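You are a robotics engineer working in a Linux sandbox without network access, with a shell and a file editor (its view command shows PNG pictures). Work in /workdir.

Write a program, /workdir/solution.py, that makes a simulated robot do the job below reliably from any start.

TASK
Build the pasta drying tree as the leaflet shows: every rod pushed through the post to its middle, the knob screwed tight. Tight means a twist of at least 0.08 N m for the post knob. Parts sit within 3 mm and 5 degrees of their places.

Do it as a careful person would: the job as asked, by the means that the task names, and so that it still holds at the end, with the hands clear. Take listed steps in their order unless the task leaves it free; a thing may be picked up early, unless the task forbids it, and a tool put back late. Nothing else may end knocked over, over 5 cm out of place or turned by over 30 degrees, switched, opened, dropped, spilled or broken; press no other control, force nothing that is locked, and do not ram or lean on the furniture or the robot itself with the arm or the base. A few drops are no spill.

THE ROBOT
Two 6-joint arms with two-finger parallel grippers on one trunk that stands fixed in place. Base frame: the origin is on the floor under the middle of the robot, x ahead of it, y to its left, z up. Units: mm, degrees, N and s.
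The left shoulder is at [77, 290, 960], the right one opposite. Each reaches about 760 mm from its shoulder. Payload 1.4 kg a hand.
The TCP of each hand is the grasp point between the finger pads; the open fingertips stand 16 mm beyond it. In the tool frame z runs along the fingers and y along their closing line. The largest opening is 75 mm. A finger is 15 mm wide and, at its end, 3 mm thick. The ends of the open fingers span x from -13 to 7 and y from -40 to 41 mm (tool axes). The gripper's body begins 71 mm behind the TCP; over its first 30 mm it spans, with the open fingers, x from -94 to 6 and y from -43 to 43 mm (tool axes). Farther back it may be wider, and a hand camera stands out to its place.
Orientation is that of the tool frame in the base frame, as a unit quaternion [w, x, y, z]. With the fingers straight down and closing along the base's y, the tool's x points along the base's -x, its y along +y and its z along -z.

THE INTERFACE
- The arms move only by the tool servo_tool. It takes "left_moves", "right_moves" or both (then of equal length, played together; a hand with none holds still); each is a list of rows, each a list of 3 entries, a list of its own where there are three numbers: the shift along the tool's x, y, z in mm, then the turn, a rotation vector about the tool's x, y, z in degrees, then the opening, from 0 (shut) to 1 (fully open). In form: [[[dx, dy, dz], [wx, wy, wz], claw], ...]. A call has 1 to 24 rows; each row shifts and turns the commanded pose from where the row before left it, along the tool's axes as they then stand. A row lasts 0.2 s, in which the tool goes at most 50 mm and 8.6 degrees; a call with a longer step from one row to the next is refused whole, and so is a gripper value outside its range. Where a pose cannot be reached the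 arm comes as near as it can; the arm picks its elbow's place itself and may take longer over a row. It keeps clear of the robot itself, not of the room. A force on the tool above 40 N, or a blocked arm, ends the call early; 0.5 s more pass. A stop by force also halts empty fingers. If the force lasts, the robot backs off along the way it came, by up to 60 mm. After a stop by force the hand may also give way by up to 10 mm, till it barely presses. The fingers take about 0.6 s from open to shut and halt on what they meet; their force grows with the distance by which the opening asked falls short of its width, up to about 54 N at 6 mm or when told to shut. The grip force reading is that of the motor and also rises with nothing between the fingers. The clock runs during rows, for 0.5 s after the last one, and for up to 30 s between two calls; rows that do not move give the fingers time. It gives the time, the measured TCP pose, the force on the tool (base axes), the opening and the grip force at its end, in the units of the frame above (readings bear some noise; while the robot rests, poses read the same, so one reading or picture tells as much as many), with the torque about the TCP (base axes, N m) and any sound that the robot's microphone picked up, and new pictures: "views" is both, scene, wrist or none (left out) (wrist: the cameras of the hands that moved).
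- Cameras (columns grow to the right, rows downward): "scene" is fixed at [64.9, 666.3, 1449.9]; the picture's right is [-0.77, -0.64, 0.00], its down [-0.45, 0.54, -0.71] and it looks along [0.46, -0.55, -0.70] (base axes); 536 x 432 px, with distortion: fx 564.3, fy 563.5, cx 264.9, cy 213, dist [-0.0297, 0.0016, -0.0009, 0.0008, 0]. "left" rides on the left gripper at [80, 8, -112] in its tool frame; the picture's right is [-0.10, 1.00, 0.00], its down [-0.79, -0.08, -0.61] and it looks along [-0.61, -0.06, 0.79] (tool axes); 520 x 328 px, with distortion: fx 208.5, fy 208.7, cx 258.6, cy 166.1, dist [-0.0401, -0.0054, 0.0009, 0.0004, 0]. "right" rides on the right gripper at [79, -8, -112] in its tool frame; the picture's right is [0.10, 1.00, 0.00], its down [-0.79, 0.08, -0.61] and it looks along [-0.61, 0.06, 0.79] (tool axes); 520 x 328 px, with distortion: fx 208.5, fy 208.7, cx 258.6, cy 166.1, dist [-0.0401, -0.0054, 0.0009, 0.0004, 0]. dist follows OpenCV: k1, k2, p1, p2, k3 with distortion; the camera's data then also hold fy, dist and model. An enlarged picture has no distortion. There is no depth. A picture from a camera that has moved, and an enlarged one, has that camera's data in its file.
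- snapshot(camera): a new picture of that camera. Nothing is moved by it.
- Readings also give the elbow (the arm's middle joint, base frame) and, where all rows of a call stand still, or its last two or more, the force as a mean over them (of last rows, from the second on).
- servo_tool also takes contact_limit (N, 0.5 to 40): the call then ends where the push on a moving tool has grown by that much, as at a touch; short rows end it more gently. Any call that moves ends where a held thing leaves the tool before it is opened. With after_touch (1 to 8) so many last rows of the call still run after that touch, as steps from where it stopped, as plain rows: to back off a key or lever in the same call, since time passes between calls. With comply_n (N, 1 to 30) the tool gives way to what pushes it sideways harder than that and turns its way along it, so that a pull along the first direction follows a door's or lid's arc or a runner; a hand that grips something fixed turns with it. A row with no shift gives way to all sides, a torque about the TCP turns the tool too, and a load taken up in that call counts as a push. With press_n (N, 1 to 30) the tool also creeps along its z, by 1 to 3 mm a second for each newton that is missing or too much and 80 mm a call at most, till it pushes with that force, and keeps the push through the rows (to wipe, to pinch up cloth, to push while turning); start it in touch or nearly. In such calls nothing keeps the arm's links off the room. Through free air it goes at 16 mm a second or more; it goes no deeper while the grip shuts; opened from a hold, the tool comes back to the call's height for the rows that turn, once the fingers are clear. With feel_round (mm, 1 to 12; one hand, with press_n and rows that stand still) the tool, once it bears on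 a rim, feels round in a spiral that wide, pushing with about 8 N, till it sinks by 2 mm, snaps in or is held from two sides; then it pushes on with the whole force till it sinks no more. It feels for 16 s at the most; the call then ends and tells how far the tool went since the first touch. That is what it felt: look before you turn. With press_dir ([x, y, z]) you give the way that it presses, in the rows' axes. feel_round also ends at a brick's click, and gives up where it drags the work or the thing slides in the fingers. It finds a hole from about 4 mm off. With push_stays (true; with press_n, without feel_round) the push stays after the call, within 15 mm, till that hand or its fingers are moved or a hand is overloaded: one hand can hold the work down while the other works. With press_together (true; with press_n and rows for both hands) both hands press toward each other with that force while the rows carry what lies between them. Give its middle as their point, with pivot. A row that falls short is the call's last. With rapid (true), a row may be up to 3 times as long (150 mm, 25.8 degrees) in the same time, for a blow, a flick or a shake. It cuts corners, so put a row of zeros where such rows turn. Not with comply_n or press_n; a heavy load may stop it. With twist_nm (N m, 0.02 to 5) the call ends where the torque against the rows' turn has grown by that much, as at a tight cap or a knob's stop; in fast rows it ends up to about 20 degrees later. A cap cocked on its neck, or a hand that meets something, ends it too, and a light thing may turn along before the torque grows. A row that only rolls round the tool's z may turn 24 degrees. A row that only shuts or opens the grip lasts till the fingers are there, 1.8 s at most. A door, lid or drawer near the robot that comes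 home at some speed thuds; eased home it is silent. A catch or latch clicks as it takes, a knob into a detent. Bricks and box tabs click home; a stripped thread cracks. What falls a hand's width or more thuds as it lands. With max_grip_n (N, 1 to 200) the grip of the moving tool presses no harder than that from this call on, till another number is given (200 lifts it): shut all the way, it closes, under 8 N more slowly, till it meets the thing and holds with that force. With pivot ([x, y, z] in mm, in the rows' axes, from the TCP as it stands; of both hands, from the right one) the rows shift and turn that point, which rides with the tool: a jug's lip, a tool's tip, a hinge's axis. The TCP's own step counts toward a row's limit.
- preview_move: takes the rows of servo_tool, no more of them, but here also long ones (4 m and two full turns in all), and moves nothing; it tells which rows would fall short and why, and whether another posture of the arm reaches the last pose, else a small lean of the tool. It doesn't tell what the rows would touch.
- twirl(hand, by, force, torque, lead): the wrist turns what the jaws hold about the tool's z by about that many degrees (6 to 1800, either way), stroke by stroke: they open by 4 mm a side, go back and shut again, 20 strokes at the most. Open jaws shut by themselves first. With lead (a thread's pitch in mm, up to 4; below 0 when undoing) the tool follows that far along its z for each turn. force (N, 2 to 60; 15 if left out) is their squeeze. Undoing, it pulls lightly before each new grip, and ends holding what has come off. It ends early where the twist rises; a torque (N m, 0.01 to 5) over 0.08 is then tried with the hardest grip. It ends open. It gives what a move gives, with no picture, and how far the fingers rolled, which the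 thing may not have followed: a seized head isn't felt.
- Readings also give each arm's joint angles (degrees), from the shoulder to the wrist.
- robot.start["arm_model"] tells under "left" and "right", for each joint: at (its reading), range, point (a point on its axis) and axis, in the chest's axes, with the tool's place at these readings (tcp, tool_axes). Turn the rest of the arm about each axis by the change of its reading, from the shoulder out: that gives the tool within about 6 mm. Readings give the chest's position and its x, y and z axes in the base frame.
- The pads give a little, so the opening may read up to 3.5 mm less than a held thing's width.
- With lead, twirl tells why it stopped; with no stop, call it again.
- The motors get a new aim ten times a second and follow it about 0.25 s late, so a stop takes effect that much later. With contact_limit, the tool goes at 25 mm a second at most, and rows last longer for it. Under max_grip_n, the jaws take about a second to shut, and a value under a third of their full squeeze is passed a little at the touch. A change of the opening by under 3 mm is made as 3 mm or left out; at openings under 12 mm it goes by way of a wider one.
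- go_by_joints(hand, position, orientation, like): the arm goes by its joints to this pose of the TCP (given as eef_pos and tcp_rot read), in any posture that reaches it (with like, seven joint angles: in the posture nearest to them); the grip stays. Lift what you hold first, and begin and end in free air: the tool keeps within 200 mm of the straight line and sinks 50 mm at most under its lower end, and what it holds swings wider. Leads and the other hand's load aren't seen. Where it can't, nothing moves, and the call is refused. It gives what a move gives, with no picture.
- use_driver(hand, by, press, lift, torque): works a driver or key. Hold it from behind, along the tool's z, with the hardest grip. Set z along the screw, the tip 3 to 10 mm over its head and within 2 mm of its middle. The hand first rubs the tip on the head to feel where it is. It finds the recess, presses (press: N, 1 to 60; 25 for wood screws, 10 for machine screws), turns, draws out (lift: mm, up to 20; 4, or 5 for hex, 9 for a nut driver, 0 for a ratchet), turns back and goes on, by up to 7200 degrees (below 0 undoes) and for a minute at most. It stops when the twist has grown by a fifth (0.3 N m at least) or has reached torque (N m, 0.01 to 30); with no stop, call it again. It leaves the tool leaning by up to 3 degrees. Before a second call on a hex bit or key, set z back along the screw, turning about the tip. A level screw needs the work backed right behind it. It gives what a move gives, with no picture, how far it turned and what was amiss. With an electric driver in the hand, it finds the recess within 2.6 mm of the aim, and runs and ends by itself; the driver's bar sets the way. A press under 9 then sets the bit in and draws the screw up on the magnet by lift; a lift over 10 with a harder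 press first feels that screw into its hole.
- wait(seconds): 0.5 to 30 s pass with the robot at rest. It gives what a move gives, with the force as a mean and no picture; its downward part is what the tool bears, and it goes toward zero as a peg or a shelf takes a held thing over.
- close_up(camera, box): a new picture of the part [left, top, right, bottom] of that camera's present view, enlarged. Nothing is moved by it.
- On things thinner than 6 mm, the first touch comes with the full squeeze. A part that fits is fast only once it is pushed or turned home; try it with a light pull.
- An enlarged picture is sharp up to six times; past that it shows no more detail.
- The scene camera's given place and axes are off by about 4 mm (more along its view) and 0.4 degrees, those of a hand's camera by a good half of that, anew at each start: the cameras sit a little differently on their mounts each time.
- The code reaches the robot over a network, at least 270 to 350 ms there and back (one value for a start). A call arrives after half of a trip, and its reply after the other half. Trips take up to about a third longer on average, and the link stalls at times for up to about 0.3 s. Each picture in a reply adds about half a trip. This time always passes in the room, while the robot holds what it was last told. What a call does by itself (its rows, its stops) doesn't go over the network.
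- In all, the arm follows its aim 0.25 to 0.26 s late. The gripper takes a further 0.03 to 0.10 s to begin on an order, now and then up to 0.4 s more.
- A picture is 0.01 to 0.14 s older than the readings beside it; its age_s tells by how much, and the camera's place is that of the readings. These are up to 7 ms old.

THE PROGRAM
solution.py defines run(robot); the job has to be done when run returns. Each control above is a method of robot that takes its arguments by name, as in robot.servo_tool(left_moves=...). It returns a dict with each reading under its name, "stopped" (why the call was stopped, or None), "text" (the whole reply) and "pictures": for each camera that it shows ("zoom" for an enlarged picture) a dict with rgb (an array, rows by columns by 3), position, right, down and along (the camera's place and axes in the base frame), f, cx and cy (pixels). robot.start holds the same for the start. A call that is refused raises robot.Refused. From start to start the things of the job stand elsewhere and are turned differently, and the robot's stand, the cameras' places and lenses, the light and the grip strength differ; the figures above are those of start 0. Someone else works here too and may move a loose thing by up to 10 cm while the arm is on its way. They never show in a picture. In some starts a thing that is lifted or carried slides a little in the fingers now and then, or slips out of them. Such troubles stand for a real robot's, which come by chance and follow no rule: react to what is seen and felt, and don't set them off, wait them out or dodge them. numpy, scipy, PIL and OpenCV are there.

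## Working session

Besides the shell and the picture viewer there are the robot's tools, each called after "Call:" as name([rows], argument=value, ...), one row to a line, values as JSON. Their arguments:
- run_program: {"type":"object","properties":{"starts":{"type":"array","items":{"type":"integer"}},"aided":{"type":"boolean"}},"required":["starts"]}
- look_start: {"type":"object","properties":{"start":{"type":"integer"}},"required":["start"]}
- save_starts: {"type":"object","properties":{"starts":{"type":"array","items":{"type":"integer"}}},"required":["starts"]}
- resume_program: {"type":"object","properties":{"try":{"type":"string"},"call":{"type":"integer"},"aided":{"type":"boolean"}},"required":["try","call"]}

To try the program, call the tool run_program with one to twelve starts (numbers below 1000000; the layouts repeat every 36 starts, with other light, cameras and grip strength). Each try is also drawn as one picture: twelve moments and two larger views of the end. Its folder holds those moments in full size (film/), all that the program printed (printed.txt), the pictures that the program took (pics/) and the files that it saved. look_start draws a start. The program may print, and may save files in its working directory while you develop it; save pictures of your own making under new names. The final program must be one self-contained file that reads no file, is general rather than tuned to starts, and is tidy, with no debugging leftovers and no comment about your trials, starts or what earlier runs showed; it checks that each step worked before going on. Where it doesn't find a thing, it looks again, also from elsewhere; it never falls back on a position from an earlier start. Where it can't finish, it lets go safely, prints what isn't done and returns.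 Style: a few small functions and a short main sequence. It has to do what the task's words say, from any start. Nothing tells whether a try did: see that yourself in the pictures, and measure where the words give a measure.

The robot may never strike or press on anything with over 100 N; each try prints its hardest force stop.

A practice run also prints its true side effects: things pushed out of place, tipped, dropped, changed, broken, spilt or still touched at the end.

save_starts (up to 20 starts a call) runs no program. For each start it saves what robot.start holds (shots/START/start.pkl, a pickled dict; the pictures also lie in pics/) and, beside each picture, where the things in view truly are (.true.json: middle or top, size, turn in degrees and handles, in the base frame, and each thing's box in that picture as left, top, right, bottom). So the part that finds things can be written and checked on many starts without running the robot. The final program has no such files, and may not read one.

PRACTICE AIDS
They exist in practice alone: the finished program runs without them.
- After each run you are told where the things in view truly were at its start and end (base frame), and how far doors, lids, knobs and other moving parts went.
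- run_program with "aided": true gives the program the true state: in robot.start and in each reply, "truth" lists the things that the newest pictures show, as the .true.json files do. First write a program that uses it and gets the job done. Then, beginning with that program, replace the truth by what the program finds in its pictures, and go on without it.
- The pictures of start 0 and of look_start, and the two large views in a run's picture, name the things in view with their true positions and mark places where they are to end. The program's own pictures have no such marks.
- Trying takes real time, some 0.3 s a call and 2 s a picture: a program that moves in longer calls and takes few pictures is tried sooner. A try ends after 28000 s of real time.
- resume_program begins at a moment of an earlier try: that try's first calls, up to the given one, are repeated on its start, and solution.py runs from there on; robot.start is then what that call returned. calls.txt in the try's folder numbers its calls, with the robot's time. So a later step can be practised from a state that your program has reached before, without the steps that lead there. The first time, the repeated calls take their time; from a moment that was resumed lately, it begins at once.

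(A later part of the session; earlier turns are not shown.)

```bash
cd /workdir; cat src/m3_arm.py src/m5_see.py
```

```text
# ---------------------------------------------------------------- the arms

JOINT_RANGE = np.array([(-146, 95), (-86, 116), (16, 173), (-86, 86), (4, 176), (-116, 116)])
DEAD_BAND = np.array([.3, .9, .55, .5, .4, .45])           # how far friction lets a joint trail
STIFFNESS = np.array([80, 80, 80, 10, 10, 10]) * np.radians(1)     # of the joints, in N m a degree
FLANGE = shift(166.3, 0, -44) @ turn(Y, 90)
FULL_OPEN = 75
CLEAR = 55                                                 # how far a hand backs away from what it has touched


def chain(a, b, radius, end_radius=None):
    """Balls (x, y, z, radius) that fill a rod from a to b."""
    ends = np.array([[*a, radius], [*b, end_radius or radius]], float)
    return np.linspace(*ends, int(norm(ends[0, :3] - ends[1, :3]) / max(6, ends[:, 3].min())) + 2)


def carried(T, balls):
    out = np.einsum("...ij,nj->...ni", T[..., :3, :3], balls[:, :3]) + T[..., None, :3, 3]
    return np.concatenate([out, np.broadcast_to(balls[:, 3:], out.shape[:-1] + (1,))], -1)


def hand_pose(place, azimuth, pitch, roll=0):
    """The tool pointing that way and that far down; at no roll its camera hangs below it."""
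    return shift(place) @ turn(Z, azimuth) @ turn(Y, 90 + pitch) @ turn(Z, roll)


UPPER_ARM = chain([0, 0, 60], [0, 0, 264], 42)
FOREARM = np.vstack([chain([0, 0, 0], [50, 0, 60], 42), chain([70, 0, 60], [245, 0, 60], 36)])
WRIST = np.vstack([chain([0, 0, 0], [74, 0, 50], 38), chain([74, 0, 0], [74, 0, 50], 38)])


def hand_balls(opening, side):
    balls = [chain([-44, 0, -160], [-44, 0, -105], 34), chain([0, 0, -126], [70, 6 * side, -122], 12),
             [[86, 8 * side, -120, 22]]]
    for s in (1, -1):
        y = s * opening / 2
        balls += [chain([-74, 23 * s, -84], [-14, 23 * s, -84], 24),
                  chain([-3, y + 2 * s, 10], [-6, y + 7 * s, -58], 7, 13),
                  chain([-16, y + 4 * s, -12], [-46, y + 7 * s, -48], 9, 14),
                  chain([-30, y + 8 * s, -60], [-84, y + 5 * s, -66], 14)]
    return np.vstack(balls)


class Arm:
    """One arm with its hand and camera. Joint angles and poses are true ones, not as read."""

    def __init__(self, robot, name):
        self.robot, self.name, self.side = robot, name, 1 if name == "left" else -1
        self.base_as_read = shift(60, 300 * self.side, 960)
        self.base = self.usual_base = self.base_as_read     # pictures shift the base to suit the present posture
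        self.doubt = 1                                      # of that shift: 1 after a long move, near 0 after a look
        self.offset = np.zeros(6)
        self.take_reading(robot.start)
        self.rest()
        self.rows, self.opening, self.holds, self.partner = [], FULL_OPEN, None, None
        self.press = None                                   # a point in the tool's frame and the force to exert there
        self.way_out = None                                 # a free pose that it can go straight back to
        picture = robot.start["pictures"][name]
        self.camera = self.camera_as_read = inv(self.as_read) @ camera_pose(picture)
        self.balance = white_balance(picture["rgb"])
        self.wide = View(picture, np.eye(4), self.balance)

    def links(self, q):
        q, s = np.asarray(q, float).T, self.side
        upper = self.base @ turn(Z, -s * q[0]) @ shift(20, 0, 0) @ turn(Y, q[1])
        fore = upper @ shift(0, 0, 264) @ turn(Y, q[2] - 90)
        wrist = fore @ shift(245, 0, 60) @ turn(Y, q[3])
        return upper, fore, wrist, wrist @ shift(74, 0, 0) @ turn(Z, s * (q[4] - 90)) @ turn(X, -s * q[5]) @ FLANGE

    def fk(self, q):
        return self.links(q)[3]

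    def ik(self, T):
        """The joint angles for a pose; not a number where it is too far."""
        hand = inv(self.base) @ T @ inv(FLANGE)
        swing = heading(hand[:3, 3])
        hand = turn(Z, -swing) @ hand
        pitch, yaw, roll = Rotation.from_matrix(hand[:3, :3]).as_euler("YZX", degrees=True)
        x, _, z = hand[:3, 3] - [20, 0, 0] - 74 * turn(Y, pitch)[:3, 0]
        a, b, c = 264, np.hypot(245, 60), np.hypot(x, z)
        if not 30 < c < a + b:
            return np.full(6, np.nan)
        lean = heading([z, x]) - np.degrees(np.arccos((a * a + c * c - b * b) / (2 * a * c)))
        bend = heading([245, 60]) + np.degrees(np.arccos((c * c - a * a - b * b) / (2 * a * b)))
        return np.array([-self.side * swing, lean, bend, wrap(pitch - lean - bend + 90),
                         90 + self.side * yaw, -self.side * roll])

    def slack(self, q):
        """How many degrees the joints are from the ends of their ranges, or how many mm the arm from being straight."""
        read = np.nan_to_num(q, nan=999) - self.offset
        bent = (read[..., 2] - 14) ** 2 / 50
        return np.minimum(np.minimum(read - JOINT_RANGE[:, 0], JOINT_RANGE[:, 1] - read).min(-1), bent)

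    def balls(self, q, opening=None, load=np.zeros((0, 4))):
        hand = np.vstack([hand_balls(self.opening if opening is None else opening, self.side), load])
        return np.concatenate([carried(T, b) for T, b in zip(self.links(q), (UPPER_ARM, FOREARM, WRIST, hand))], -2)

    @property
    def load(self):
        return carried(self.holds.lies, self.holds.balls) if self.holds else np.zeros((0, 4))

    def bulk(self):
        return self.balls(self.q, load=self.load)

    def take_reading(self, reply):
        w, x, y, z = reply[self.name + "_tcp_rot"]
        self.as_read = shift(reply[self.name + "_eef_pos"])
        self.as_read[:3, :3] = Rotation.from_quat([x, y, z, w]).as_matrix()
        self.q_read = self.ik(self.base @ inv(self.base_as_read) @ self.as_read)
        self.width = reply[self.name + "_width"]
        self.force = np.array(reply[self.name + "_wrist_force"]) #dev

    @property
    def q(self):
        return self.q_read + self.offset

    @property
    def tool(self):
        return self.fk(self.q)

    def sag(self, q):
        """How far each joint has to be set off to bear what the hand holds, and to press as it should."""
        loads = [self.press] if self.press else []
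        if self.holds:
            loads.append((apply(self.holds.lies, self.holds.balls[:, :3].mean(0)), self.holds.weight * Z))
        tools = self.fk(q + np.eye(7, 6))
        work = sum((tools @ [*point, 1])[:, :3] @ force for point, force in loads) + np.zeros(7)
        return np.degrees(work[:6] - work[6]) / 1000 / STIFFNESS

    def plan(self, path):
        """Adds rows that lead the joints along a path, each a dead band ahead of where it is wanted."""
        for q in np.asarray(path) - self.offset:
            self.lead = np.clip(self.lead + 6 * (q - self.goal), -DEAD_BAND, DEAD_BAND)
            aim = self.base_as_read @ inv(self.base) @ self.fk(q + self.lead + self.sag(q + self.offset))
            step = untwist(inv(self.aim) @ aim)
            count = int(max(norm(step[:3]) / 48, norm(step[3:]) / 8.3)) + 1
            for left in range(count, 0, -1):
                step = (untwist(inv(self.aim) @ aim) / left).round(4)
                self.rows.append([step[:3].tolist(), step[3:].tolist(), self.opening / FULL_OPEN])
                self.aim = self.aim @ twist(step)
            self.doubt = min(1, self.doubt + np.abs(q - self.goal).max() / 60)
            self.goal = q

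    def play(self, path, **options):
        self.plan(path)
        rows, self.rows, self.doubt, fell_short = self.rows, [], max(self.doubt, .3), False
        for first in range(0, len(rows), 24):
            reply = self.robot.servo_tool(**{self.name + "_moves": rows[first:first + 24]}, **options)
            self.take_reading(reply)
            self.partner.take_reading(reply)
            if reply["stopped"]:
                self.rest()
                self.confirm()
                raise Trouble(f"the {self.name} arm was stopped: {reply['stopped']}")
            fell_short |= "out of reach" in reply["text"]
        if fell_short:
            self.confirm()

    def rest(self):
        self.aim, self.goal, self.lead = self.as_read, self.q_read, np.zeros(6)

    def confirm(self):
        """States the commanded pose outright, for a long chain of steps drifts; failing that, the present pose."""
        for _ in range(2):
            x, y, z, w = Rotation.from_matrix(self.aim[:3, :3]).as_quat()
            try:
                return self.take_reading(self.robot.go_by_joints(
                    hand=self.name, position=self.aim[:3, 3].tolist(), orientation=[w, x, y, z]))
            except self.robot.Refused:
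                self.rest()

    @property
    def wanted(self):
        return self.fk(self.goal + self.offset)

    def straight(self, poses, step):
        """Joint angles along straight lines through the poses, so many mm a row."""
        path = []
        for A, B in zip(poses, poses[1:]):
            move = untwist(inv(A) @ B)
            count = int(max(norm(move[:3]), 4 * norm(move[3:])) / step) + 1
            path += [self.ik(A @ twist(move * (k + 1) / count)) for k in range(count)]
        if self.slack(np.array(path)).min() < -1.5:
            raise Trouble(f"out of the {self.name} arm's reach")

    def glide(self, *poses, step=12, **options):
        path = self.straight([self.wanted, *poses], step)
        self.play(np.vstack([path, path[-1]]), **options)

    def settle(self, pose, tolerance):
        """Makes up for what friction kept the tool short of a pose."""
        for _ in range(3):
            if norm((pose - self.tool)[:3, 3]) > tolerance:
                self.glide(shift((pose - self.tool)[:3, 3] * .8) @ self.wanted)

    def close_in(self, end, run_up):
        """Comes to a pose from a run-up in the joints, so that each stops out of a steady motion."""
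        b = self.ik(end)
        out = np.linspace(self.goal + self.offset, b + run_up, 4)[1:]
        self.play(np.vstack([out, np.linspace(b + run_up, b, 6), b]))

    def run_up(self, start, end):
        step = self.ik(start) - self.ik(end)
        return np.copysign(np.maximum(np.abs(step), 1.2), step)

    def sweep(self, *stations):
        """Goes by the joints through the stations, easing in and out."""
        stations = [self.goal + self.offset, *stations]
        path = []
        for a, b in zip(stations, stations[1:]):
            count = int(np.abs(b - a).max() / 5) + 3
            path += [a + (b - a) * (1 - np.cos(np.pi * (k + 1) / count)) / 2 for k in range(count)]
        self.play(path + [path[-1]])

    def set_fingers(self, opening, **options):
        """Opens or shuts the fingers with the joints at ease, so that none of them jumps."""
        self.goal, self.lead = self.q_read, np.zeros(6)
        self.plan([self.q])
        self.opening = opening
        self.play([self.q] * 2, **options)
        log('  fingers', self.name, opening, self.width) #dev

    def camera_at(self, q_read):
        return self.fk(q_read + self.offset) @ self.camera

    def look(self, at=None):
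        """A picture; enlarged to just these points, if any are given."""
        pose = self.camera_at(self.q_read)
        if at is None:
            picture = self.robot.snapshot(camera=self.name)["pictures"][self.name]
        else:
            picture = self.robot.close_up(camera=self.name, box=self.wide.box(apply(inv(pose), at)))["pictures"]["zoom"]
        view = View(picture, pose, self.balance, picture["f"] / self.wide.focal[0])
        view.arm, view.q_read = self, self.q_read
        return view


# ---------------------------------------------------------------- keeping track of parts

ARM_DOUBT = np.array([2.5, 2.5, 2.5, .5, .5, .5])


def freedom(thing):
    """The frame in which an arm or a part may be off, by how much as a rule, and by how much after a mishap."""
    if isinstance(thing, Arm):
        return thing.tool, thing.doubt * ARM_DOUBT, thing.doubt * ARM_DOUBT * 1.5
    if isinstance(thing.on, Arm):
        return np.eye(4), (1.5, .6, 1.5, 1.2, 1.5, .8), (6, .5, 6, 3, 6, 1)
    if thing.on:
        on_axis = shift(*-thing.lies[:2, 3], 0) @ thing.lies
        return on_axis, (.3, .3, 3, 1, 1, 0), (0, 0, 12, 0, 0, 0)
    if thing.pushed:
        return shift(thing.lies[:3, 3]), (.8, .8, .5, 1.5, 1.5, 1), (4, 4, 1, 2, 2, 3)
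    if thing.askew:
        return shift(thing.lies[:3, 3]), (2.5, 2.5, 2.5, 2, 2, 2), (10, 10, 5, 5, 5, 5)
    return shift(thing.lies[:3, 3]), (2.5, 2.5, 0, 0, 0, 2), (14, 14, 0, 0, 0, 6)


def displaced(thing, state, v):
    pivot = freedom(thing)[0]
    return pivot @ twist(v) @ inv(pivot) @ state


def unhidden(cell, part):
    """A part's outline without what the other parts hide."""
    balls = np.vstack([NOTHING] + [carried(p.pose, p.balls) for p in cell.parts if p is not part and p.known])
    balls = carried(inv(part.pose), balls[balls[:, 2] > apply(part.pose, part.balls[:, :3])[:, 2].min() - 30])
    balls = balls[cdist(balls[:, :3], part.balls[:, :3]).min(1) < 160]

    def shape(eye):
        outline = part.shape(eye)
        outline = outline[outline[:, 7] > 0]
        filled = (outline[:, 6] == DARK) & (cdist(outline[:, :3], balls[:, :3]) < balls[:, 3] + 1).any(1)
        return only(outline, ~filled & ~behind_balls(outline[:, :3], eye, balls))
    return shape


def fit_state(views, start, shapes, reaches):
    """Fits the poses of some arms and parts to the views; start has each one's pose on what bears it."""
    arms, pivots = [thing for thing in start if isinstance(thing, Arm)], [freedom(thing)[0] for thing in start]
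    chains = [(pivot, inv(pivot) @ state) for pivot, state in zip(pivots, start.values())]
    fixed = {part.on: frame_of(part.on) for part in shapes}
    as_taken = [(arm, arm.tool, [view for view in views if view.arm is arm]) for arm in arms]

    def state(x):
        return {thing: a @ twist(v) @ b for thing, (a, b), v in zip(start, chains, x.reshape(-1, 6))}

    def model(x):
        poses = state(x)
        for part in shapes:
            poses[part] = poses.get(part.on, fixed[part.on]) @ poses[part]
        return [(tool @ inv(poses[arm]) @ poses[part], shapes[part], *own)
                for arm, tool, own in as_taken for part in shapes]

    fit = Fit(views, model, np.ravel([freedom(thing)[1] for thing in start]), reaches)
    fit.state, fit.pairs = state(fit.x), list(itertools.product(arms, shapes))
    fit.things = model(fit.x) #dev
    return fit


def weak(fit):
    """The arms and parts whose outlines lie badly on the pictures."""
    supports = [fit.support(k) for k in range(len(fit.pairs))]
    return [thing for pair, (found, shown) in zip(fit.pairs, supports) if found < .6 * shown - 2 for thing in pair]


def observe(cell, views, *parts, guesses=()):
    """Measures parts (bearers first) and the arms that took the views; guesses are other places for the parts.

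    Gives the doubt that remains of the last part's pose."""
    for view in views:
        view.pose = view.arm.camera_at(view.q_read)
    shapes = {part: unhidden(cell, part) for part in parts}
    start = {**{view.arm: view.arm.tool for view in views}, **{part: part.lies for part in parts}}
    wide, coarse = [view for view in views if view.zoom < 1.01], (7, 4, 2)
    fits = [fit_state(wide, {**start, **guess}, shapes, coarse) for guess in [{}, *guesses]]
    best = max(fits, key=lambda fit: fit.score)
    scores = [int(f.score) for f in fits] #dev
    for _ in range(24):
        if suspects := weak(best):
            thing = suspects[cell.random.integers(len(suspects))]
            guess = {thing: displaced(thing, start[thing], cell.random.normal(0, freedom(thing)[2]))}
            fit = fit_state(wide, {**best.state, **guess}, shapes, coarse)
            best = fit if fit.score > best.score + 4 else best
            scores.append(int(fit.score)) #dev
    fit = fit_state(views, best.state, shapes, (2.5, 1.5, .8))
    noted(views, fit, start, scores) #dev
    for part in parts:
        found, shown = fit.support(*[k for k, (_, other) in enumerate(fit.pairs) if part in (other, other.on)])
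        part.misses = part.misses + 1 if found < .45 * shown - 4 or fit.count < 12 else 0
        if part.misses:
            raise Missing(part)
    for thing, pose in fit.state.items():
        if isinstance(thing, Arm):
            thing.base, thing.doubt = pose @ inv(thing.tool) @ thing.base, .03
        elif isinstance(thing.on, Part):
            thing.lies = thing.lies @ shift(0, 0, (inv(thing.lies) @ pose)[2, 3])
        else:
            thing.lies = pose
    return np.sqrt(np.diag(inv(fit.information)))[-6:]


def viewpoints(cell, eye, marks, wanted, keep_out, margin):
    """Poses from which a hand's camera sees the marks from about one of the wanted directions, best first."""
    options, wanted, focus = [], unit(np.array(wanted, float)), marks.mean(0)
    hiding = eye.partner.bulk()
    for _ in range(3000):
        ideal = wanted[cell.random.integers(len(wanted))]
        way, far = unit(ideal + cell.random.normal(0, cell.random.uniform(.1, .7), 3)), cell.random.uniform(125, 320)
        camera = (frame(focus + far * way, cell.random.normal(size=3), -way)
                  @ turn(Y, cell.random.uniform(-28, 28)) @ turn(X, -20))
        q = eye.ik(camera @ inv(eye.camera))
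        if eye.slack(q) > 4:
            hidden = behind_balls(marks, camera[:3, 3], hiding).mean()
            options.append((6 * norm(way - ideal) + 6 * hidden + far / 50 + norm((q - eye.q) * TRAVEL) / 150, q))
    obstacles = np.vstack([cell.things(), hiding, keep_out])
    for _, q in sorted(options, key=lambda option: option[0]):
        if cell.clearance(eye, q, obstacles)[0] > margin:
            yield eye.fk(q)


def watch(cell, arm, tools, opening, place, wanted, keep_out):
    """Takes the other hand's camera to where it sees a place while this hand goes through these poses."""
    eye, q = arm.partner, [arm.ik(backed(tool, d)) for tool in tools for d in (0, CLEAR)]
    keep_out = np.vstack([keep_out] + [arm.balls(q, opening) for q in q if np.isfinite(q).all()])
    for margin in (22, 22, 18, 18, 14, 14):
        for pose in itertools.islice(viewpoints(cell, eye, round_about(place, 12), wanted, keep_out, margin), 4):
            with contextlib.suppress(Trouble):
                return cell.travel(eye, pose)
    raise Trouble(f"the {eye.name} hand finds no place to look from")


def round_about(point, size):
    return point + size * np.vstack([np.eye(3), -np.eye(3)])
```

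```bash
cd /workdir; cat src/m4_cell.py
```

```text
# ---------------------------------------------------------------- the work place

FOOT = dict(
    balls=np.vstack([chain([-100, y, 0], [100, y, 0], 14) for y in (-10, 10)]),
    weight=1.5, width=44, opening=62, grip=200, resting=shift(0, 0, 12), plan=(1, 18),
    grasps=[shift(45, 0, 9) @ turn(Z, flip) @ turn(Y, 180 - lean) for flip, lean in grid((0, 180), (0, 15, 30, -15))])
FEET = dict(FOOT, balls=np.vstack([FOOT["balls"], carried(turn(Z, 90), FOOT["balls"])]), grasps=[])
POST = dict(
    balls=np.vstack([grid([0], [0], np.arange(12, POST_TOP, 12), [POST_R + 1]), grid((-4, 4), [0], (-14, -4), [14])]),
    weight=2.1, width=36, opening=50, grip=200, resting=frame([-134, 0, 18], Z, X), plan=(1, 20),
    grasps=[turn(Z, round_) @ hand_pose([0, 0, height], 180, lean) @ shift(0, 0, -8)
            for height, lean in ((68, 17), (68, 23), (130, 0), (190, 10)) for round_ in range(-90, 90, 4)])
ROD = dict(
    balls=chain([0, 0, -136], [0, 0, 136], 6),
    weight=.15, width=10, opening=28, grip=20, resting=frame([0, 0, 6], -Z, X), plan=(2, 10),
    grasps=[shift(0, 0, 80) @ turn(Y, 90 + lean) @ turn(Z, 180) @ shift(0, 0, -7) for lean in (-15, 0, 15, 30)])
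BALL = dict(
    balls=np.array([[0, 0, 8, 14], [0, 0, 24, 18.]]),
    weight=.15, width=34, opening=54, grip=15, resting=np.eye(4), plan=(1, 22),
    grasps=[hand_pose([0, 0, 24], 0, pitch) for pitch in (42, 65, 90, 120, 135)])


class Part:
    """A part of the kit: its outline, the balls that fill it, and where it was last seen."""

    def __init__(self, name, shape, balls, weight, width, opening, grip, resting, plan, grasps):
        self.name, self.shape, self.balls, self.weight = name, shape, balls, weight
        self.width, self.opening, self.grip = width, opening, grip
        self.resting = resting                  # its pose when it lies on the board
        self.plan = plan                        # its colour class and its height when it lies
        self.grasps = grasps                    # the tool's poses in its frame
        self.lies, self.on = None, None         # its pose on what bears it: a hand, another part or nothing
        self.askew = False                      # whether its height and tilt are open to doubt
        self.misses = 0                         # how many times running it was not seen where it should be
        self.pushed = False                     # whether a hand may be tipping it
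        self.last_hold = None                   # for a rod in the post: the arm that put it there, and its grasp

    @property
    def known(self):
        return self.lies is not None and (not isinstance(self.on, Part) or self.on.known)

    @property
    def pose(self):
        return frame_of(self.on) @ self.lies

    def put(self, pose, on=None):
        self.askew &= on is None
        if isinstance(self.on, Arm):
            self.on.holds = None
        if isinstance(on, Arm):
            on.holds = self
        self.lies, self.on = None if pose is None else inv(frame_of(on)) @ pose, on


def frame_of(thing):
    return np.eye(4) if thing is None else thing.tool if isinstance(thing, Arm) else thing.pose


NOTHING = np.zeros((0, 4))
TRAVEL = np.array([1, 1, 1, .6, .6, .5])        # how much each joint counts toward a way's length


def gap(a, b):
    return (cdist(a[:, :3], b[:, :3]) - a[:, 3:] - b[:, 3]).min(initial=999)


class Cell:
    """The robot, the board and the parts."""

    def __init__(self, robot):
        self.robot = robot
        self.arms = self.left, self.right = Arm(robot, "left"), Arm(robot, "right")
        self.left.partner, self.right.partner = self.right, self.left
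        self.lower = Part("lower foot", lambda eye: foot_shape(eye, True), **FOOT)
        self.cross = Part("cross foot", lambda eye: foot_shape(eye, False), **FOOT)
        self.feet = Part("pair of feet", feet_shape, **FEET)
        self.post = Part("post", post_shape, **POST)
        self.knob = Part("knob", knob_shape, **BALL)
        self.rods = [Part("rod", rod_shape, **ROD) for _ in RACK]
        self.parts = [self.lower, self.cross, self.post, self.knob] + self.rods
        self.board, self.site = None, None      # site: where the lower foot is to lie
        self.random = np.random.default_rng(0)

    def things(self, *ignore):
        """The balls of all parts that are in no hand."""
        return np.vstack([NOTHING] + [carried(p.pose, p.balls) for p in self.parts
                                      if p.known and not isinstance(p.on, Arm) and p not in ignore])

    def clearance(self, arm, q, obstacles, opening=None, load=NOTHING):
        """How far the arm and its load are from everything else, for each row of joint angles."""
        balls = arm.balls(np.atleast_2d(q), opening, load)
        upper, links = len(UPPER_ARM), len(UPPER_ARM) + len(FOREARM) + len(WRIST)
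        hand = balls.shape[1] - len(load)
        (x, y, z), r = np.moveaxis(apply(inv(self.board), balls[..., :3]), -1, 0), balls[..., 3]
        board, leaflet = z + 6, 210 + .3 * z - x
        wall, side_table = np.maximum(y + 416, -280 - x), np.maximum(480 - y, z - 220)
        trunk = np.hypot(np.maximum(balls[..., 0] - 175, 0), np.maximum(np.abs(balls[..., 2] - 832) - 34, 0))
        room = np.min([board, wall, side_table, leaflet, trunk], 0) - r
        room[:, links:] = np.minimum(room, balls[..., 0] - r - 120)[:, links:]     # a hand stays before the shoulders
        return np.array([min(near, gap(b, obstacles), gap(b[links:], b[:upper]), gap(b[hand:], b[:links]))
                         for b, near in zip(balls, room[:, upper:].min(1))])

    def route(self, arm, goal, margin=22):
        """Stations on a free way to these joint angles. Near its ends the way may be as tight as they are."""
        start, obstacles = arm.q, np.vstack([self.things(), arm.partner.bulk()])

        def room(q):
            return self.clearance(arm, q, obstacles, load=arm.load)

        def free(qs):
            need = np.minimum(margin, np.min([c + .6 * np.abs(qs - q).max(1) for q, c in tight], 0))
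            return all((room(qs[k::4]) >= need[k::4]).all() for k in range(min(4, len(qs))))

        def joined(a, b):
            return free(np.linspace(a, b, int(norm((a - b) * TRAVEL) / 2) + 4))

        def nearest(ways, q):
            return min(ways, key=lambda way: norm((way[-1] - q) * TRAVEL))

        def shortened(way):
            ahead = next(k for k in range(len(way) - 1, 0, -1) if k == 1 or joined(way[0], way[k]))
            return [way[ahead]] + (shortened(way[ahead:]) if ahead < len(way) - 1 else [])

        tight = [(q, min(margin, room(q)[0] - 2)) for q in (start, goal)]
        if joined(start, goal):
            return [goal]
        out, home = [[start]], [[goal]]         # ways that lead away from either end
        for k in range(1200):
            aim = start + self.random.random() * (goal - start) + self.random.normal(0, min(40, 10 + k / 6), 6)
            ways = (out, home)[k % 2]
            way = nearest(ways, aim)
            via = way[-1] + (aim - way[-1]) * min(1, 18 / norm((aim - way[-1]) * TRAVEL))
            if arm.slack(via) > 3 and joined(way[-1], via):
                ways.append(way + [via])
                first, second = nearest(out, via), nearest(home, via)
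                if joined(first[-1], second[-1]):
                    return shortened(first + second[::-1])
        if margin > 15:
            return self.route(arm, goal, 13)
        raise Trouble(f"no free way for the {arm.name} arm")

    def travel(self, arm, pose):
        """Takes the tool to a pose round all obstacles."""
        arm.base, arm.way_out = arm.usual_base, None
        goal = arm.ik(pose)
        if arm.slack(goal) < 0 or self.clearance(arm, goal, self.things())[0] < -4:
            raise Trouble(f"out of the {arm.name} arm's reach")
        arm.sweep(*self.route(arm, goal))
        arm.confirm()
        arm.way_out, arm.doubt = pose, 1

    def parking(self, arm):
        y = np.clip(310 * arm.side, self.board[1, 3] - 310, self.board[1, 3] + 410)
        return hand_pose([255, y, 1015], -15 * arm.side, 76)

    def park(self, arm, partner_may_yield=True):
        try:
            if norm(untwist(inv(self.parking(arm)) @ arm.tool)) > 25:
                self.travel(arm, self.parking(arm))
        except Trouble:
            if not partner_may_yield:
                raise
            self.park(arm.partner, False)
            self.park(arm, False)

    def parked(self, arm):
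        """The room that a parked arm takes, with some to spare."""
        return arm.balls(arm.ik(self.parking(arm)), FULL_OPEN) + [0, 0, 0, 20]

    def merit(self, arm, poses, obstacles, opening, load=NOTHING):
        """How comfortably the arm takes all these poses beside its parked partner; below zero where it cannot."""
        q = list(itertools.takewhile(lambda q: arm.slack(q) > 2, map(arm.ik, poses)))
        if len(q) < len(poses):
            return -99
        obstacles = np.vstack([obstacles, self.parked(arm.partner)])
        slack, room = arm.slack(np.array(q)).min(), self.clearance(arm, q, obstacles, opening, load).min()
        return min(slack - 3, 2 * room + 4, 8 + min(slack, 25) / 2 + min(room, 12))


# ---------------------------------------------------------------- the first look round

SURVEY = [(290, 270, 1000, 0, 90, 0), (360, 170, 980, -100, 90, 40), (380, 120, 890, -40, 50, 100),
          (330, 220, 890, -60, 50, -40), (400, 100, 890, -10, 60, 0),
          (390, 40, 910, -40, 90, -70), (350, 90, 920, -80, 100, -60), (270, 80, 960, 10, 50, 110)]


def find_mount(arm, views):
    """How far the camera sits from its given place, by where the open fingers show in its pictures."""
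    own = [copy.copy(view) for view in views if view.arm is arm]
    for view in own:
        view.pose = arm.camera_as_read
    fit = Fit(own, lambda x: [(inv(shift(x)), fingers_shape)], [3, 3, 3], (6, 3.5, 2, 1))
    return fit.x if fit.share > .7 else np.zeros(3)


def calibrate(cell, sightings, mounts):
    """Fits each arm's joint offsets, base and camera mount, and the board's place, to sightings of the board."""
    expected = np.ravel([np.r_[np.zeros(9), mount, np.zeros(3)] for mount in mounts])
    spread = np.array([.7, .7, .7, 3, 3, 3, 15, 15, 4, .5, .5, 1, .3, .3, .3] * 2)
    usual = [arm.ik(hand_pose([380, 250 * arm.side, 800], 0, 90)) for arm in cell.arms]
    terms = []
    for view, fit in sightings:
        seen = inv(view.pose) @ fit.poses[0]
        wobble = np.array([untwist(inv(seen) @ twist(d) @ seen) for d in np.diag([.7, .7, .7, .15, .15, .15])])
        terms.append((view, inv(seen), np.linalg.cholesky(inv(2 * inv(fit.information) + wobble.T @ wobble))))

    def misfit(x):
        astray = []
        for arm, own, q in zip(cell.arms, x[:30].reshape(2, 15), usual):
            arm.offset, arm.camera = own[:6], twist(own[9:]) @ arm.camera_as_read
            arm.base = arm.usual_base = shift(own[6:9]) @ arm.base_as_read
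            astray += list((arm.fk(q + arm.offset) - arm.fk(q))[:3, 3] + own[6:9])
        cell.board = shift(x[30], x[31], BOARD_Z) @ turn(Z, x[32])
        errors = np.array([untwist(unseen @ inv(view.arm.camera_at(view.q_read)) @ cell.board) @ weight
                           for view, unseen, weight in terms])
        errors /= (1 + (errors ** 2).sum(1, keepdims=True) / 30) ** .35
        return np.r_[errors.ravel(), (x[:30] - expected) / spread, np.array(astray) / 3]

    misfit(least_squares(misfit, np.r_[expected, cell.board[:2, 3], 0], x_scale="jac", max_nfev=30).x)


def calibrate_on(cell, views):
    mounts = [find_mount(arm, views) for arm in cell.arms]
    sightings = [(view, sight_board(view, cell.board)) for view in views]
    for reaches in ((9, 4.5, 2), (4.5, 2, 2), None):
        sightings = [(view, fit) for view, fit in sightings if fit and fit.share > .5]
        log('sightings', [(v.arm.name[0], round(float(f.share), 2)) for v, f in sightings]) #dev
        if min(sum(view.arm is arm for view, _ in sightings) for arm in cell.arms) < 3:
            raise Trouble("the board was not found")
        calibrate(cell, sightings, mounts)
        for view in views:
            view.pose = view.arm.camera_at(view.q_read)
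        if reaches:
            sightings = [(view, fit_board(view, cell.board, reaches)) for view in views]


def look_round(cell, stops):
    """Pictures of the board from several sides, by both hands."""
    views = []
    for arm in cell.arms:
        cell.park(arm.partner)
        for x, y, z, azimuth, pitch, roll in stops:
            pose = hand_pose([x, y * arm.side, z], azimuth * arm.side, pitch, roll * arm.side)
            with contextlib.suppress(Trouble):
                if not cell.rods[0].known or cell.merit(arm, [pose], cell.things(), FULL_OPEN) > 18:
                    cell.travel(arm, pose)
                    views.append(arm.look())
    cell.park(cell.right)
    return views


def fit_part(part, views, guess, spread, reaches):
    return Fit(views, lambda x: [(guess @ twist(x), part.shape)], spread, reaches)


def attitudes(cell, part):
    """The ways in which a part may lie at a place where it shows from above."""
    if part is cell.post:
        return [turn(Z, end) @ part.resting @ turn(Z, spin) for end, spin in grid((0, 180), (0, 45, 90, 135))]
    if part is cell.knob:
        return [part.resting] + [shift(0, 0, 17) @ turn(Z, a) @ turn(Y, 78) @ shift(0, 0, -20) for a in range(0, 360, 45)]
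    if part in cell.rods:
        return [part.resting] + [shift(0, 0, 12) @ turn(Y, tilt) @ part.resting for tilt in (0, 6, -6)]
    return [part.resting @ turn(X, tilt) for tilt in (0, 22, -22)]


def likely_places(cell, views, part, floor):
    """Places on that level where the pictures agree on a part's colour, and a map of that agreement."""
    colour, height = part.plan
    plans = np.array([plan_view(view, floor + height) for view in views])
    x, y, _ = apply(inv(cell.board), MAP).T
    back, front, side = (168, -160, 396) if part in cell.rods else (185, -290, 470)    # the table is as pale as a rod
    within = (x > front) & (x < back) & (np.abs(y) < side)
    plan = (plans[..., colour].sum(0) / (plans.sum((0, 3)) + .5)) ** 2 * within.reshape(plans.shape[1:3])
    balls = carried(part.resting, part.balls)

    def template(x, y):
        outside = (cdist(np.column_stack([x, y]), balls[:, :2]) - balls[:, 3]).min(1)
        return ((outside < -1) - .6 * ((outside > 2) & (outside < 11)))[:, None]

    extent = CELL * int(np.abs(balls[:, :2]).max() / CELL + 9)
    places = best_matches(plan[..., None], template, extent, [0] if part is cell.knob else np.arange(-90, 90, 4), 3)
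    return [shift(floor * Z) @ place for place in places], plan.ravel()


def search(cell, views, part):
    """The likeliest pose of a lying part anywhere on the table, and how well the pictures bear it out."""
    def judged(guess):
        filled = plan[cdist(apply(guess, part.balls[:, :3])[:, :2], MAP[:, :2]).argmin(1)].mean()
        if filled < .2 or gap(carried(guess, part.balls), known) < -12:
            return 0, guess
        fit = fit_part(part, views, guess, [8, 8, 8, 8, 4, 4], (9, 6, 4, 2))
        return fit.count / (fit.shows.sum() + 12) * ramp(filled, .1, .5), fit.poses[0]

    known, found = cell.things(part, cell.feet.on if part is cell.feet else None), []
    views = [view.without(known[known[:, 2] < BOARD_Z + 50]) for view in views]
    for floor in (BOARD_Z, TABLE_Z):
        places, plan = likely_places(cell, views, part, floor)
        for attitude in attitudes(cell, part):
            if all(worth < .6 for worth, _ in found):
                found += [judged(place @ attitude) for place in places]
    log('    candidates', part.name, np.sort([int(100 * w) for w, _ in found])[::-1][:8]) #dev
    worth, pose = max(found, key=lambda option: option[0])
    if part in cell.rods:
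        fits = [fit_part(part, views, backed(pose, d), [3, 3, 8, 2, 2, 1], (6, 4, 2)) for d in range(-80, 81, 8)]
        pose = max(fits, key=lambda fit: fit.score).poses[0]
    return worth, pose


def note_found(part, pose):
    """Notes where a part lies; flat on the board or on the table, if it nearly does."""
    z = Z if part.resting[2, 2] > .5 else level(pose[:3, 2])
    flats = [frame([*pose[:2, 3], floor + part.resting[2, 3]], pose[:3, 0], z) for floor in (BOARD_Z, TABLE_Z)]
    flats = [flat for flat in flats if np.abs(untwist(inv(flat) @ pose)).max() < 5]
    part.put(flats[0] if flats else pose)
    part.askew = not flats


def find(cell, parts, views=()):
    """Finds lying parts, and looks again from more sides while some are missing."""
    views, parts = list(views), list(parts)
    for stops in ([], SURVEY[:4], SURVEY[4:], [np.add(stop, [-30, 60, 40, 0, 0, 0]) for stop in SURVEY]):
        views += look_round(cell, stops) if stops else []
        while parts and views:
            (worth, pose), part = max(((search(cell, views, part), part) for part in parts), key=lambda o: o[0][0])
            if worth < .45:
                log('search fails', part.name, untwist(pose), round(worth, 2)) #dev
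                break
            note_found(part, pose)
            log('search', part.name, untwist(pose), round(worth, 2), part.askew, truth(part)) #dev
            parts.remove(part)
        if not parts:
            return
    raise Trouble(f"the {parts[0].name} was not found")


def survey(cell):
    """Finds the board and all parts, and calibrates both arms on the way."""
    pictures = cell.robot.start["pictures"].values()
    first = [sight_board(View(p, camera_pose(p), white_balance(p["rgb"]))) for p in pictures]
    places = [fit.poses[0][:2, 3] for fit in first if fit]
    cell.board = shift(*(np.median(places, 0) if places else (400, 0)), BOARD_Z)
    views = look_round(cell, SURVEY)
    calibrate_on(cell, views)
    cell.post.put(cell.board @ CRADLE)
    for rod, place in zip(cell.rods, RACK):
        rod.put(cell.board @ place)
    find(cell, [cell.lower, cell.cross, cell.knob], views)
```

```bash
cd /workdir; cat src/m6_hands.py
```

```text
# ---------------------------------------------------------------- picking and placing

# A goal lists the poses that a held part has to go through: where it is wanted, a free one before that, and more.
Plan = collections.namedtuple("Plan", "merit arm grasp goal pose", defaults=[None] * 4)


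def best_of(plans):
    return max(plans, key=lambda plan: plan.merit, default=Plan(-99))


def alike(cell, part, pose):
    """The poses in which a part looks the same as in this one."""
    if part in cell.rods:
        return [frame(pose[:3, 3], -Z, end * pose[:3, 2]) for end in (1, -1)]
    return [pose @ turn(Z, a) for a in range(0, 360, 15 if part is cell.knob else 180)]


def goals_over(cell, part, place):
    """The goals for a part that is to be lowered onto a place."""
    return [[pose, lifted(pose, 47)] for pose in alike(cell, part, place)]


def gripped(cell, part, pose):
    """The pose of a lying part once the fingers have closed on it: they set a foot level that lies on an edge."""
    return pose @ turn(X, -heading(pose[2, 2:0:-1])) if part in (cell.lower, cell.cross) else pose


def raised(tool):
    """Where a tool goes with what it has picked up: upward, and out from under the trunk."""
    return shift(max(0, 230 - tool[0, 3]), 0, 50) @ tool


def uses_of(cell, part, grasps, goals):
    """For each arm and grasp that can serve one of the goals, the plan that does so best."""
    def plan(arm, grasp, goal):
        tools = [pose @ grasp for pose in goal]
        clear = [backed(tool, CLEAR) for tool in tools[:2]]
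        merit = cell.merit(arm, tools + clear, obstacles, part.opening)
        if merit > 0:
            load = carried(inv(grasp), part.balls)
            merit = min(merit, cell.merit(arm, [tools[1], clear[1]], obstacles, part.opening, load))
        return Plan(merit, arm, grasp, goal)

    obstacles = cell.things(part)
    holds = [(part.on, inv(part.lies))] if isinstance(part.on, Arm) else itertools.product(cell.arms, grasps)
    uses = [best_of(plan(arm, grasp, goal) for goal in goals) for arm, grasp in holds]
    return [use for use in uses if use.merit > 0]


def best_pick(cell, part, place, uses):
    """The one of these uses for which the part is best picked up at a place."""
    if isinstance(part.on, Arm):
        return best_of(uses)
    obstacles, plans = cell.things(part), []
    for use, pose in itertools.product(uses, alike(cell, part, place)):
        tool = gripped(cell, part, pose) @ use.grasp
        ease = cell.merit(use.arm, [tool, backed(tool, 60), raised(tool)], obstacles, part.opening)
        plans.append(use._replace(merit=.9 * min(ease, use.merit) + .1 * max(ease, use.merit), pose=pose))
    return best_of(plans)


def pickable(cell, part, grasps, arms):
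    """The grasps with which one of these arms can take a part where it lies."""
    return [g for g in grasps if best_pick(cell, part, part.pose, [Plan(99, arm, g) for arm in arms]).merit > 0]


def prospect(cell, part, uses):
    """How well a part can be put to one of the uses; below zero if it has to be laid anew for that."""
    merit = best_pick(cell, part, part.pose, uses).merit
    if merit > 0:
        return merit
    arms = [arm for arm in cell.arms if pickable(cell, part, part.grasps, [arm])]
    return max((min(use.merit, 20) - (25 if use.arm in arms else 60) for use in uses), default=-99)


def gripping(arm):
    return -5 < arm.width - arm.holds.width < 3


def check_grip(arm):
    if not gripping(arm):
        raise Trouble(f"the {arm.holds.name} is not in the hand")


def pick(cell, part, plan):
    def tool():
        pose = gripped(cell, part, part.pose) @ plan.grasp
        tips = apply(pose, grid((-10, 5), (-part.opening / 2, part.opening / 2), [16]))
        return lifted(pose, max(0, BOARD_Z + 1.5 - tips[:, 2].min()))

    arm = plan.arm
    part.put(plan.pose)
    cell.park(arm.partner)
    arm.opening = part.opening
    cell.travel(arm, backed(tool(), 60))
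    observe(cell, [arm.look()], part)
    arm.glide(backed(tool(), 24))
    observe(cell, [arm.look()], part)
    arm.glide(tool(), step=5)
    arm.settle(tool(), 2)
    arm.set_fingers(0, max_grip_n=part.grip)
    astray = untwist(inv(arm.tool) @ part.pose @ plan.grasp) * [1, 0, 1, 0, 1, 0]     # the fingers centre it
    part.put(arm.tool @ twist(astray) @ inv(plan.grasp), arm)
    if not part.width < arm.width < part.width + 7:     # a foot on an edge is set level only as it comes free
        check_grip(arm)
    arm.way_out = raised(arm.tool)
    arm.glide(lifted(arm.tool, 15), arm.way_out, step=8)
    check_grip(arm)
    observe(cell, [arm.look()], part)


def put_down(cell, part, place):
    arm = part.on
    cell.travel(arm, lifted(place, 45) @ inv(part.lies))
    observe(cell, [arm.look()], part)
    arm.glide(lifted(place, 12) @ inv(part.lies), lifted(place, -3) @ inv(part.lies), step=4)
    check_grip(arm)
    part.put(shift((part.pose - place)[:3, 3] * [1, 1, 0]) @ place)
    arm.set_fingers(part.opening)
    arm.glide(backed(arm.tool, CLEAR))
    observe(cell, [arm.look()], part)


def free_places(cell, part, keep_clear):
    """Places on the board where a part would lie clear of the other things, each with the room round it."""
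    obstacles = np.vstack([cell.things(part), keep_clear])
    for x, y, yaw, spin in cell.random.uniform((-150, -170, -180, -45), (100, 250, 180, 45), (3000, 4)):
        place = cell.board @ shift(x, y, 0) @ turn(Z, yaw) @ part.resting
        if part is cell.post:
            place = place @ turn(Z, heading(part.pose[2, :2]) + spin)
        balls = carried(place, part.balls)
        x, y, _ = apply(inv(cell.board), balls[:, :3]).T
        if -152 < x.min() and x.max() < 104 and -175 < y.min() and y.max() < 255:
            if (room := gap(balls, obstacles)) > 18:
                yield place, room


def set_aside(cell, part, keep_clear, uses=()):
    """Lays a part down elsewhere, if possible where it can be picked up for one of the uses."""
    held = isinstance(part.on, Arm)
    with supposing(part, part.pose):
        places = [(min(20, best_pick(cell, part, place, uses).merit) + min(room, 60) / 4, place)
                  for place, room in itertools.islice(free_places(cell, part, keep_clear), 60 if len(uses) > 20 else 300)]
    grasps, plans = pickable(cell, part, part.grasps, cell.arms), []
    for worth, place in sorted(places, key=lambda option: -option[0]):
        goals = goals_over(cell, part, place)[:None if held else 1]
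        plan = best_pick(cell, part, part.pose, uses_of(cell, part, grasps, goals))
        if plan.merit > 0:
            plans.append(plan._replace(merit=min(plan.merit, 20) + worth))
        if len(plans) == 8:
            break
    if not plans:
        raise Trouble(f"the {part.name} cannot be moved")
    if not held:
        pick(cell, part, best_of(plans))
    put_down(cell, part, best_of(plans).goal[0])


@contextlib.contextmanager
def supposing(part, pose):
    """Lets a part count as lying there, or nowhere, for the sake of a plan."""
    lies, on = part.lies, part.on
    part.lies, part.on = pose, None
    yield
    part.lies, part.on = lies, on


def round_the_tree(cell):
    return np.array([[*cell.site[:3, 3], 130]])


def fetch(cell, part, grasps, goals):
    """Takes a part so that it can be brought to one of the goals, and gives that goal."""
    for arm in cell.arms:
        if arm.holds and arm.holds is not part:
            set_aside(cell, arm.holds, round_the_tree(cell))
    for _ in range(4):
        plan = best_pick(cell, part, part.pose, uses_of(cell, part, grasps, goals))
        log('fetch', part.name, plan.arm and plan.arm.name, round(plan.merit, 1), plan.arm and untwist(plan.grasp)) #dev
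        if plan.merit > 0:
            if not isinstance(part.on, Arm):
                pick(cell, part, plan)
            return plan.goal
        if part is not cell.knob and not part.on:
            with supposing(cell.knob, None):
                plan = best_pick(cell, part, part.pose, uses_of(cell, part, grasps, goals))
        if plan.merit > 0:
            hand = plan.arm.balls(plan.arm.ik(plan.pose @ plan.grasp))
            set_aside(cell, cell.knob, np.vstack([round_the_tree(cell), hand]))
        else:
            with supposing(part, part.pose):
                uses = uses_of(cell, part, grasps, goals)
            set_aside(cell, part, round_the_tree(cell) if part is cell.knob else NOTHING, uses)
    raise Trouble(f"the {part.name} cannot be brought to its place")


# ---------------------------------------------------------------- fitting parts together

class Joint:
    """A held part whose nose has to go into a mouth on another part; both have their z along that way."""

    def __init__(self, cell, part, nose, base, goal, depth):
        self.cell, self.part, self.nose, self.base, self.goal, self.depth = cell, part, nose, base, goal, depth
        self.arm, self.eye = part.on, part.on.partner
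        self.mouth_on_base = inv(base.pose) @ backed(goal[0] @ nose, depth)

    @property
    def mouth(self):
        return self.base.pose @ self.mouth_on_base

    @property
    def error(self):
        return untwist(inv(self.mouth) @ self.part.pose @ self.nose)

    def tool_at(self, depth, lean=np.eye(4)):
        return self.mouth @ lean @ shift(0, 0, depth) @ inv(self.part.lies @ self.nose)

    def station_eye(self, ways):
        """Takes the other hand's camera to where it sees the mouth from one of these directions."""
        watch(self.cell, self.arm, [pose @ inv(self.part.lies) for pose in self.goal], self.part.opening,
              apply(self.mouth, [0, 0, -8]), ways, carried(self.goal[0], self.part.balls))

    def see(self, guesses=()):
        check_grip(self.arm)
        views = [self.arm.look(), self.eye.look(), self.eye.look(round_about(self.mouth[:3, 3], 45))]
        observe(self.cell, views, self.base, self.part, guesses=guesses)
        log('   joint', self.error, self.arm.force) #dev

    def line_up(self, gap, tolerance, lean=np.eye(4)):
        """Brings the nose squarely before the mouth."""
        arm = self.arm
        run_up = arm.run_up(self.tool_at(-gap - 12, lean), self.tool_at(-gap, lean))
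        lags = [untwist(inv(arm.tool) @ arm.wanted)]
        for k in range(16):
            spare = 0 if k and norm(self.error[:2]) < 3 else 3
            arm.close_in(self.tool_at(-gap - spare, lean) @ twist(np.mean(lags[-3:], 0)), run_up)
            lags.append(untwist(inv(arm.tool) @ arm.wanted))
            log('   by readings', self.error) #dev
            if not spare and norm(self.error[:2]) < tolerance + .05 * k:
                self.see()
                if norm(self.error[:2]) < tolerance + .05 * k:
                    return
        raise Trouble(f"the {self.part.name} cannot be lined up")

    def seat(self, play):
        """Feels the way into the mouth, which takes hold after some play, and presses the part home lightly."""
        arm, way, stalls = self.arm, self.mouth[:3, 2], 0
        arm.glide(shift(way * (play + 7 - self.error[2])) @ arm.wanted, step=2)
        self.see()
        before = play + .5
        while self.error[2] < self.depth - 1.2:
            depth, entered = self.error[2], self.error[2] > play + 2
            if depth > before + 1.5:
                wriggle = [self.tool_at(min(depth + 8, self.depth + 1), turn(Z, a)) for a in (0, 1.5, -1.5, 0)]
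            elif (stalls := stalls + 1) > 3:
                raise Trouble(f"the {self.part.name} does not go in")
            else:
                arm.press = (self.part.lies @ self.nose)[:3, 3], (2.5 if entered else 1.2) * way
                wriggle = [self.tool_at(depth + 3, shift(stalls * ray) @ turn(Z, 2.5 * ray[0]))
                           for ray in [0 * Z, *circle(6), 0 * Z]]
            arm.glide(*wriggle, step=2 if arm.press else 4)
            arm.press, before = None, depth
            self.see()
        arm.glide(self.tool_at(self.depth + 2), step=2)

    def let_go(self):
        self.part.put(self.mouth @ shift(0, 0, self.error[2]) @ inv(self.nose), self.base)
        self.arm.set_fingers(self.part.opening)


def slot_in(cell, part, grasps, base, home, nose, depth, play=0):
    """Fetches a part and lowers it into its place on the base; gives the pose in which it then sits."""
    goal = fetch(cell, part, grasps, goals_over(cell, part, base.pose @ home))
    joint = Joint(cell, part, shift(0, 0, nose) @ turn(X, 180), base, goal, depth)
    cell.travel(joint.arm, joint.tool_at(-22))
    own_sight = level((joint.mouth - joint.arm.tool @ joint.arm.camera)[:3, 3])
    corners = [(base.pose @ turn(Z, a))[:3, 0] for a in (45, 135, 225, 315)]
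    joint.station_eye([corner + .6 * Z for corner in corners if abs(corner @ own_sight) < .85])
    joint.see()
    joint.line_up(2, .8)
    joint.seat(play)
    joint.let_go()
    joint.arm.glide(backed(joint.arm.tool, CLEAR))
    observe(cell, [joint.arm.look(), joint.eye.look()], base, part)
    log('   seated', joint.error) #dev
    if abs(joint.error[2] - depth) > 2:
        raise Trouble(f"the {part.name} does not sit in its place")
    return joint.mouth @ shift(0, 0, depth) @ inv(joint.nose)
```

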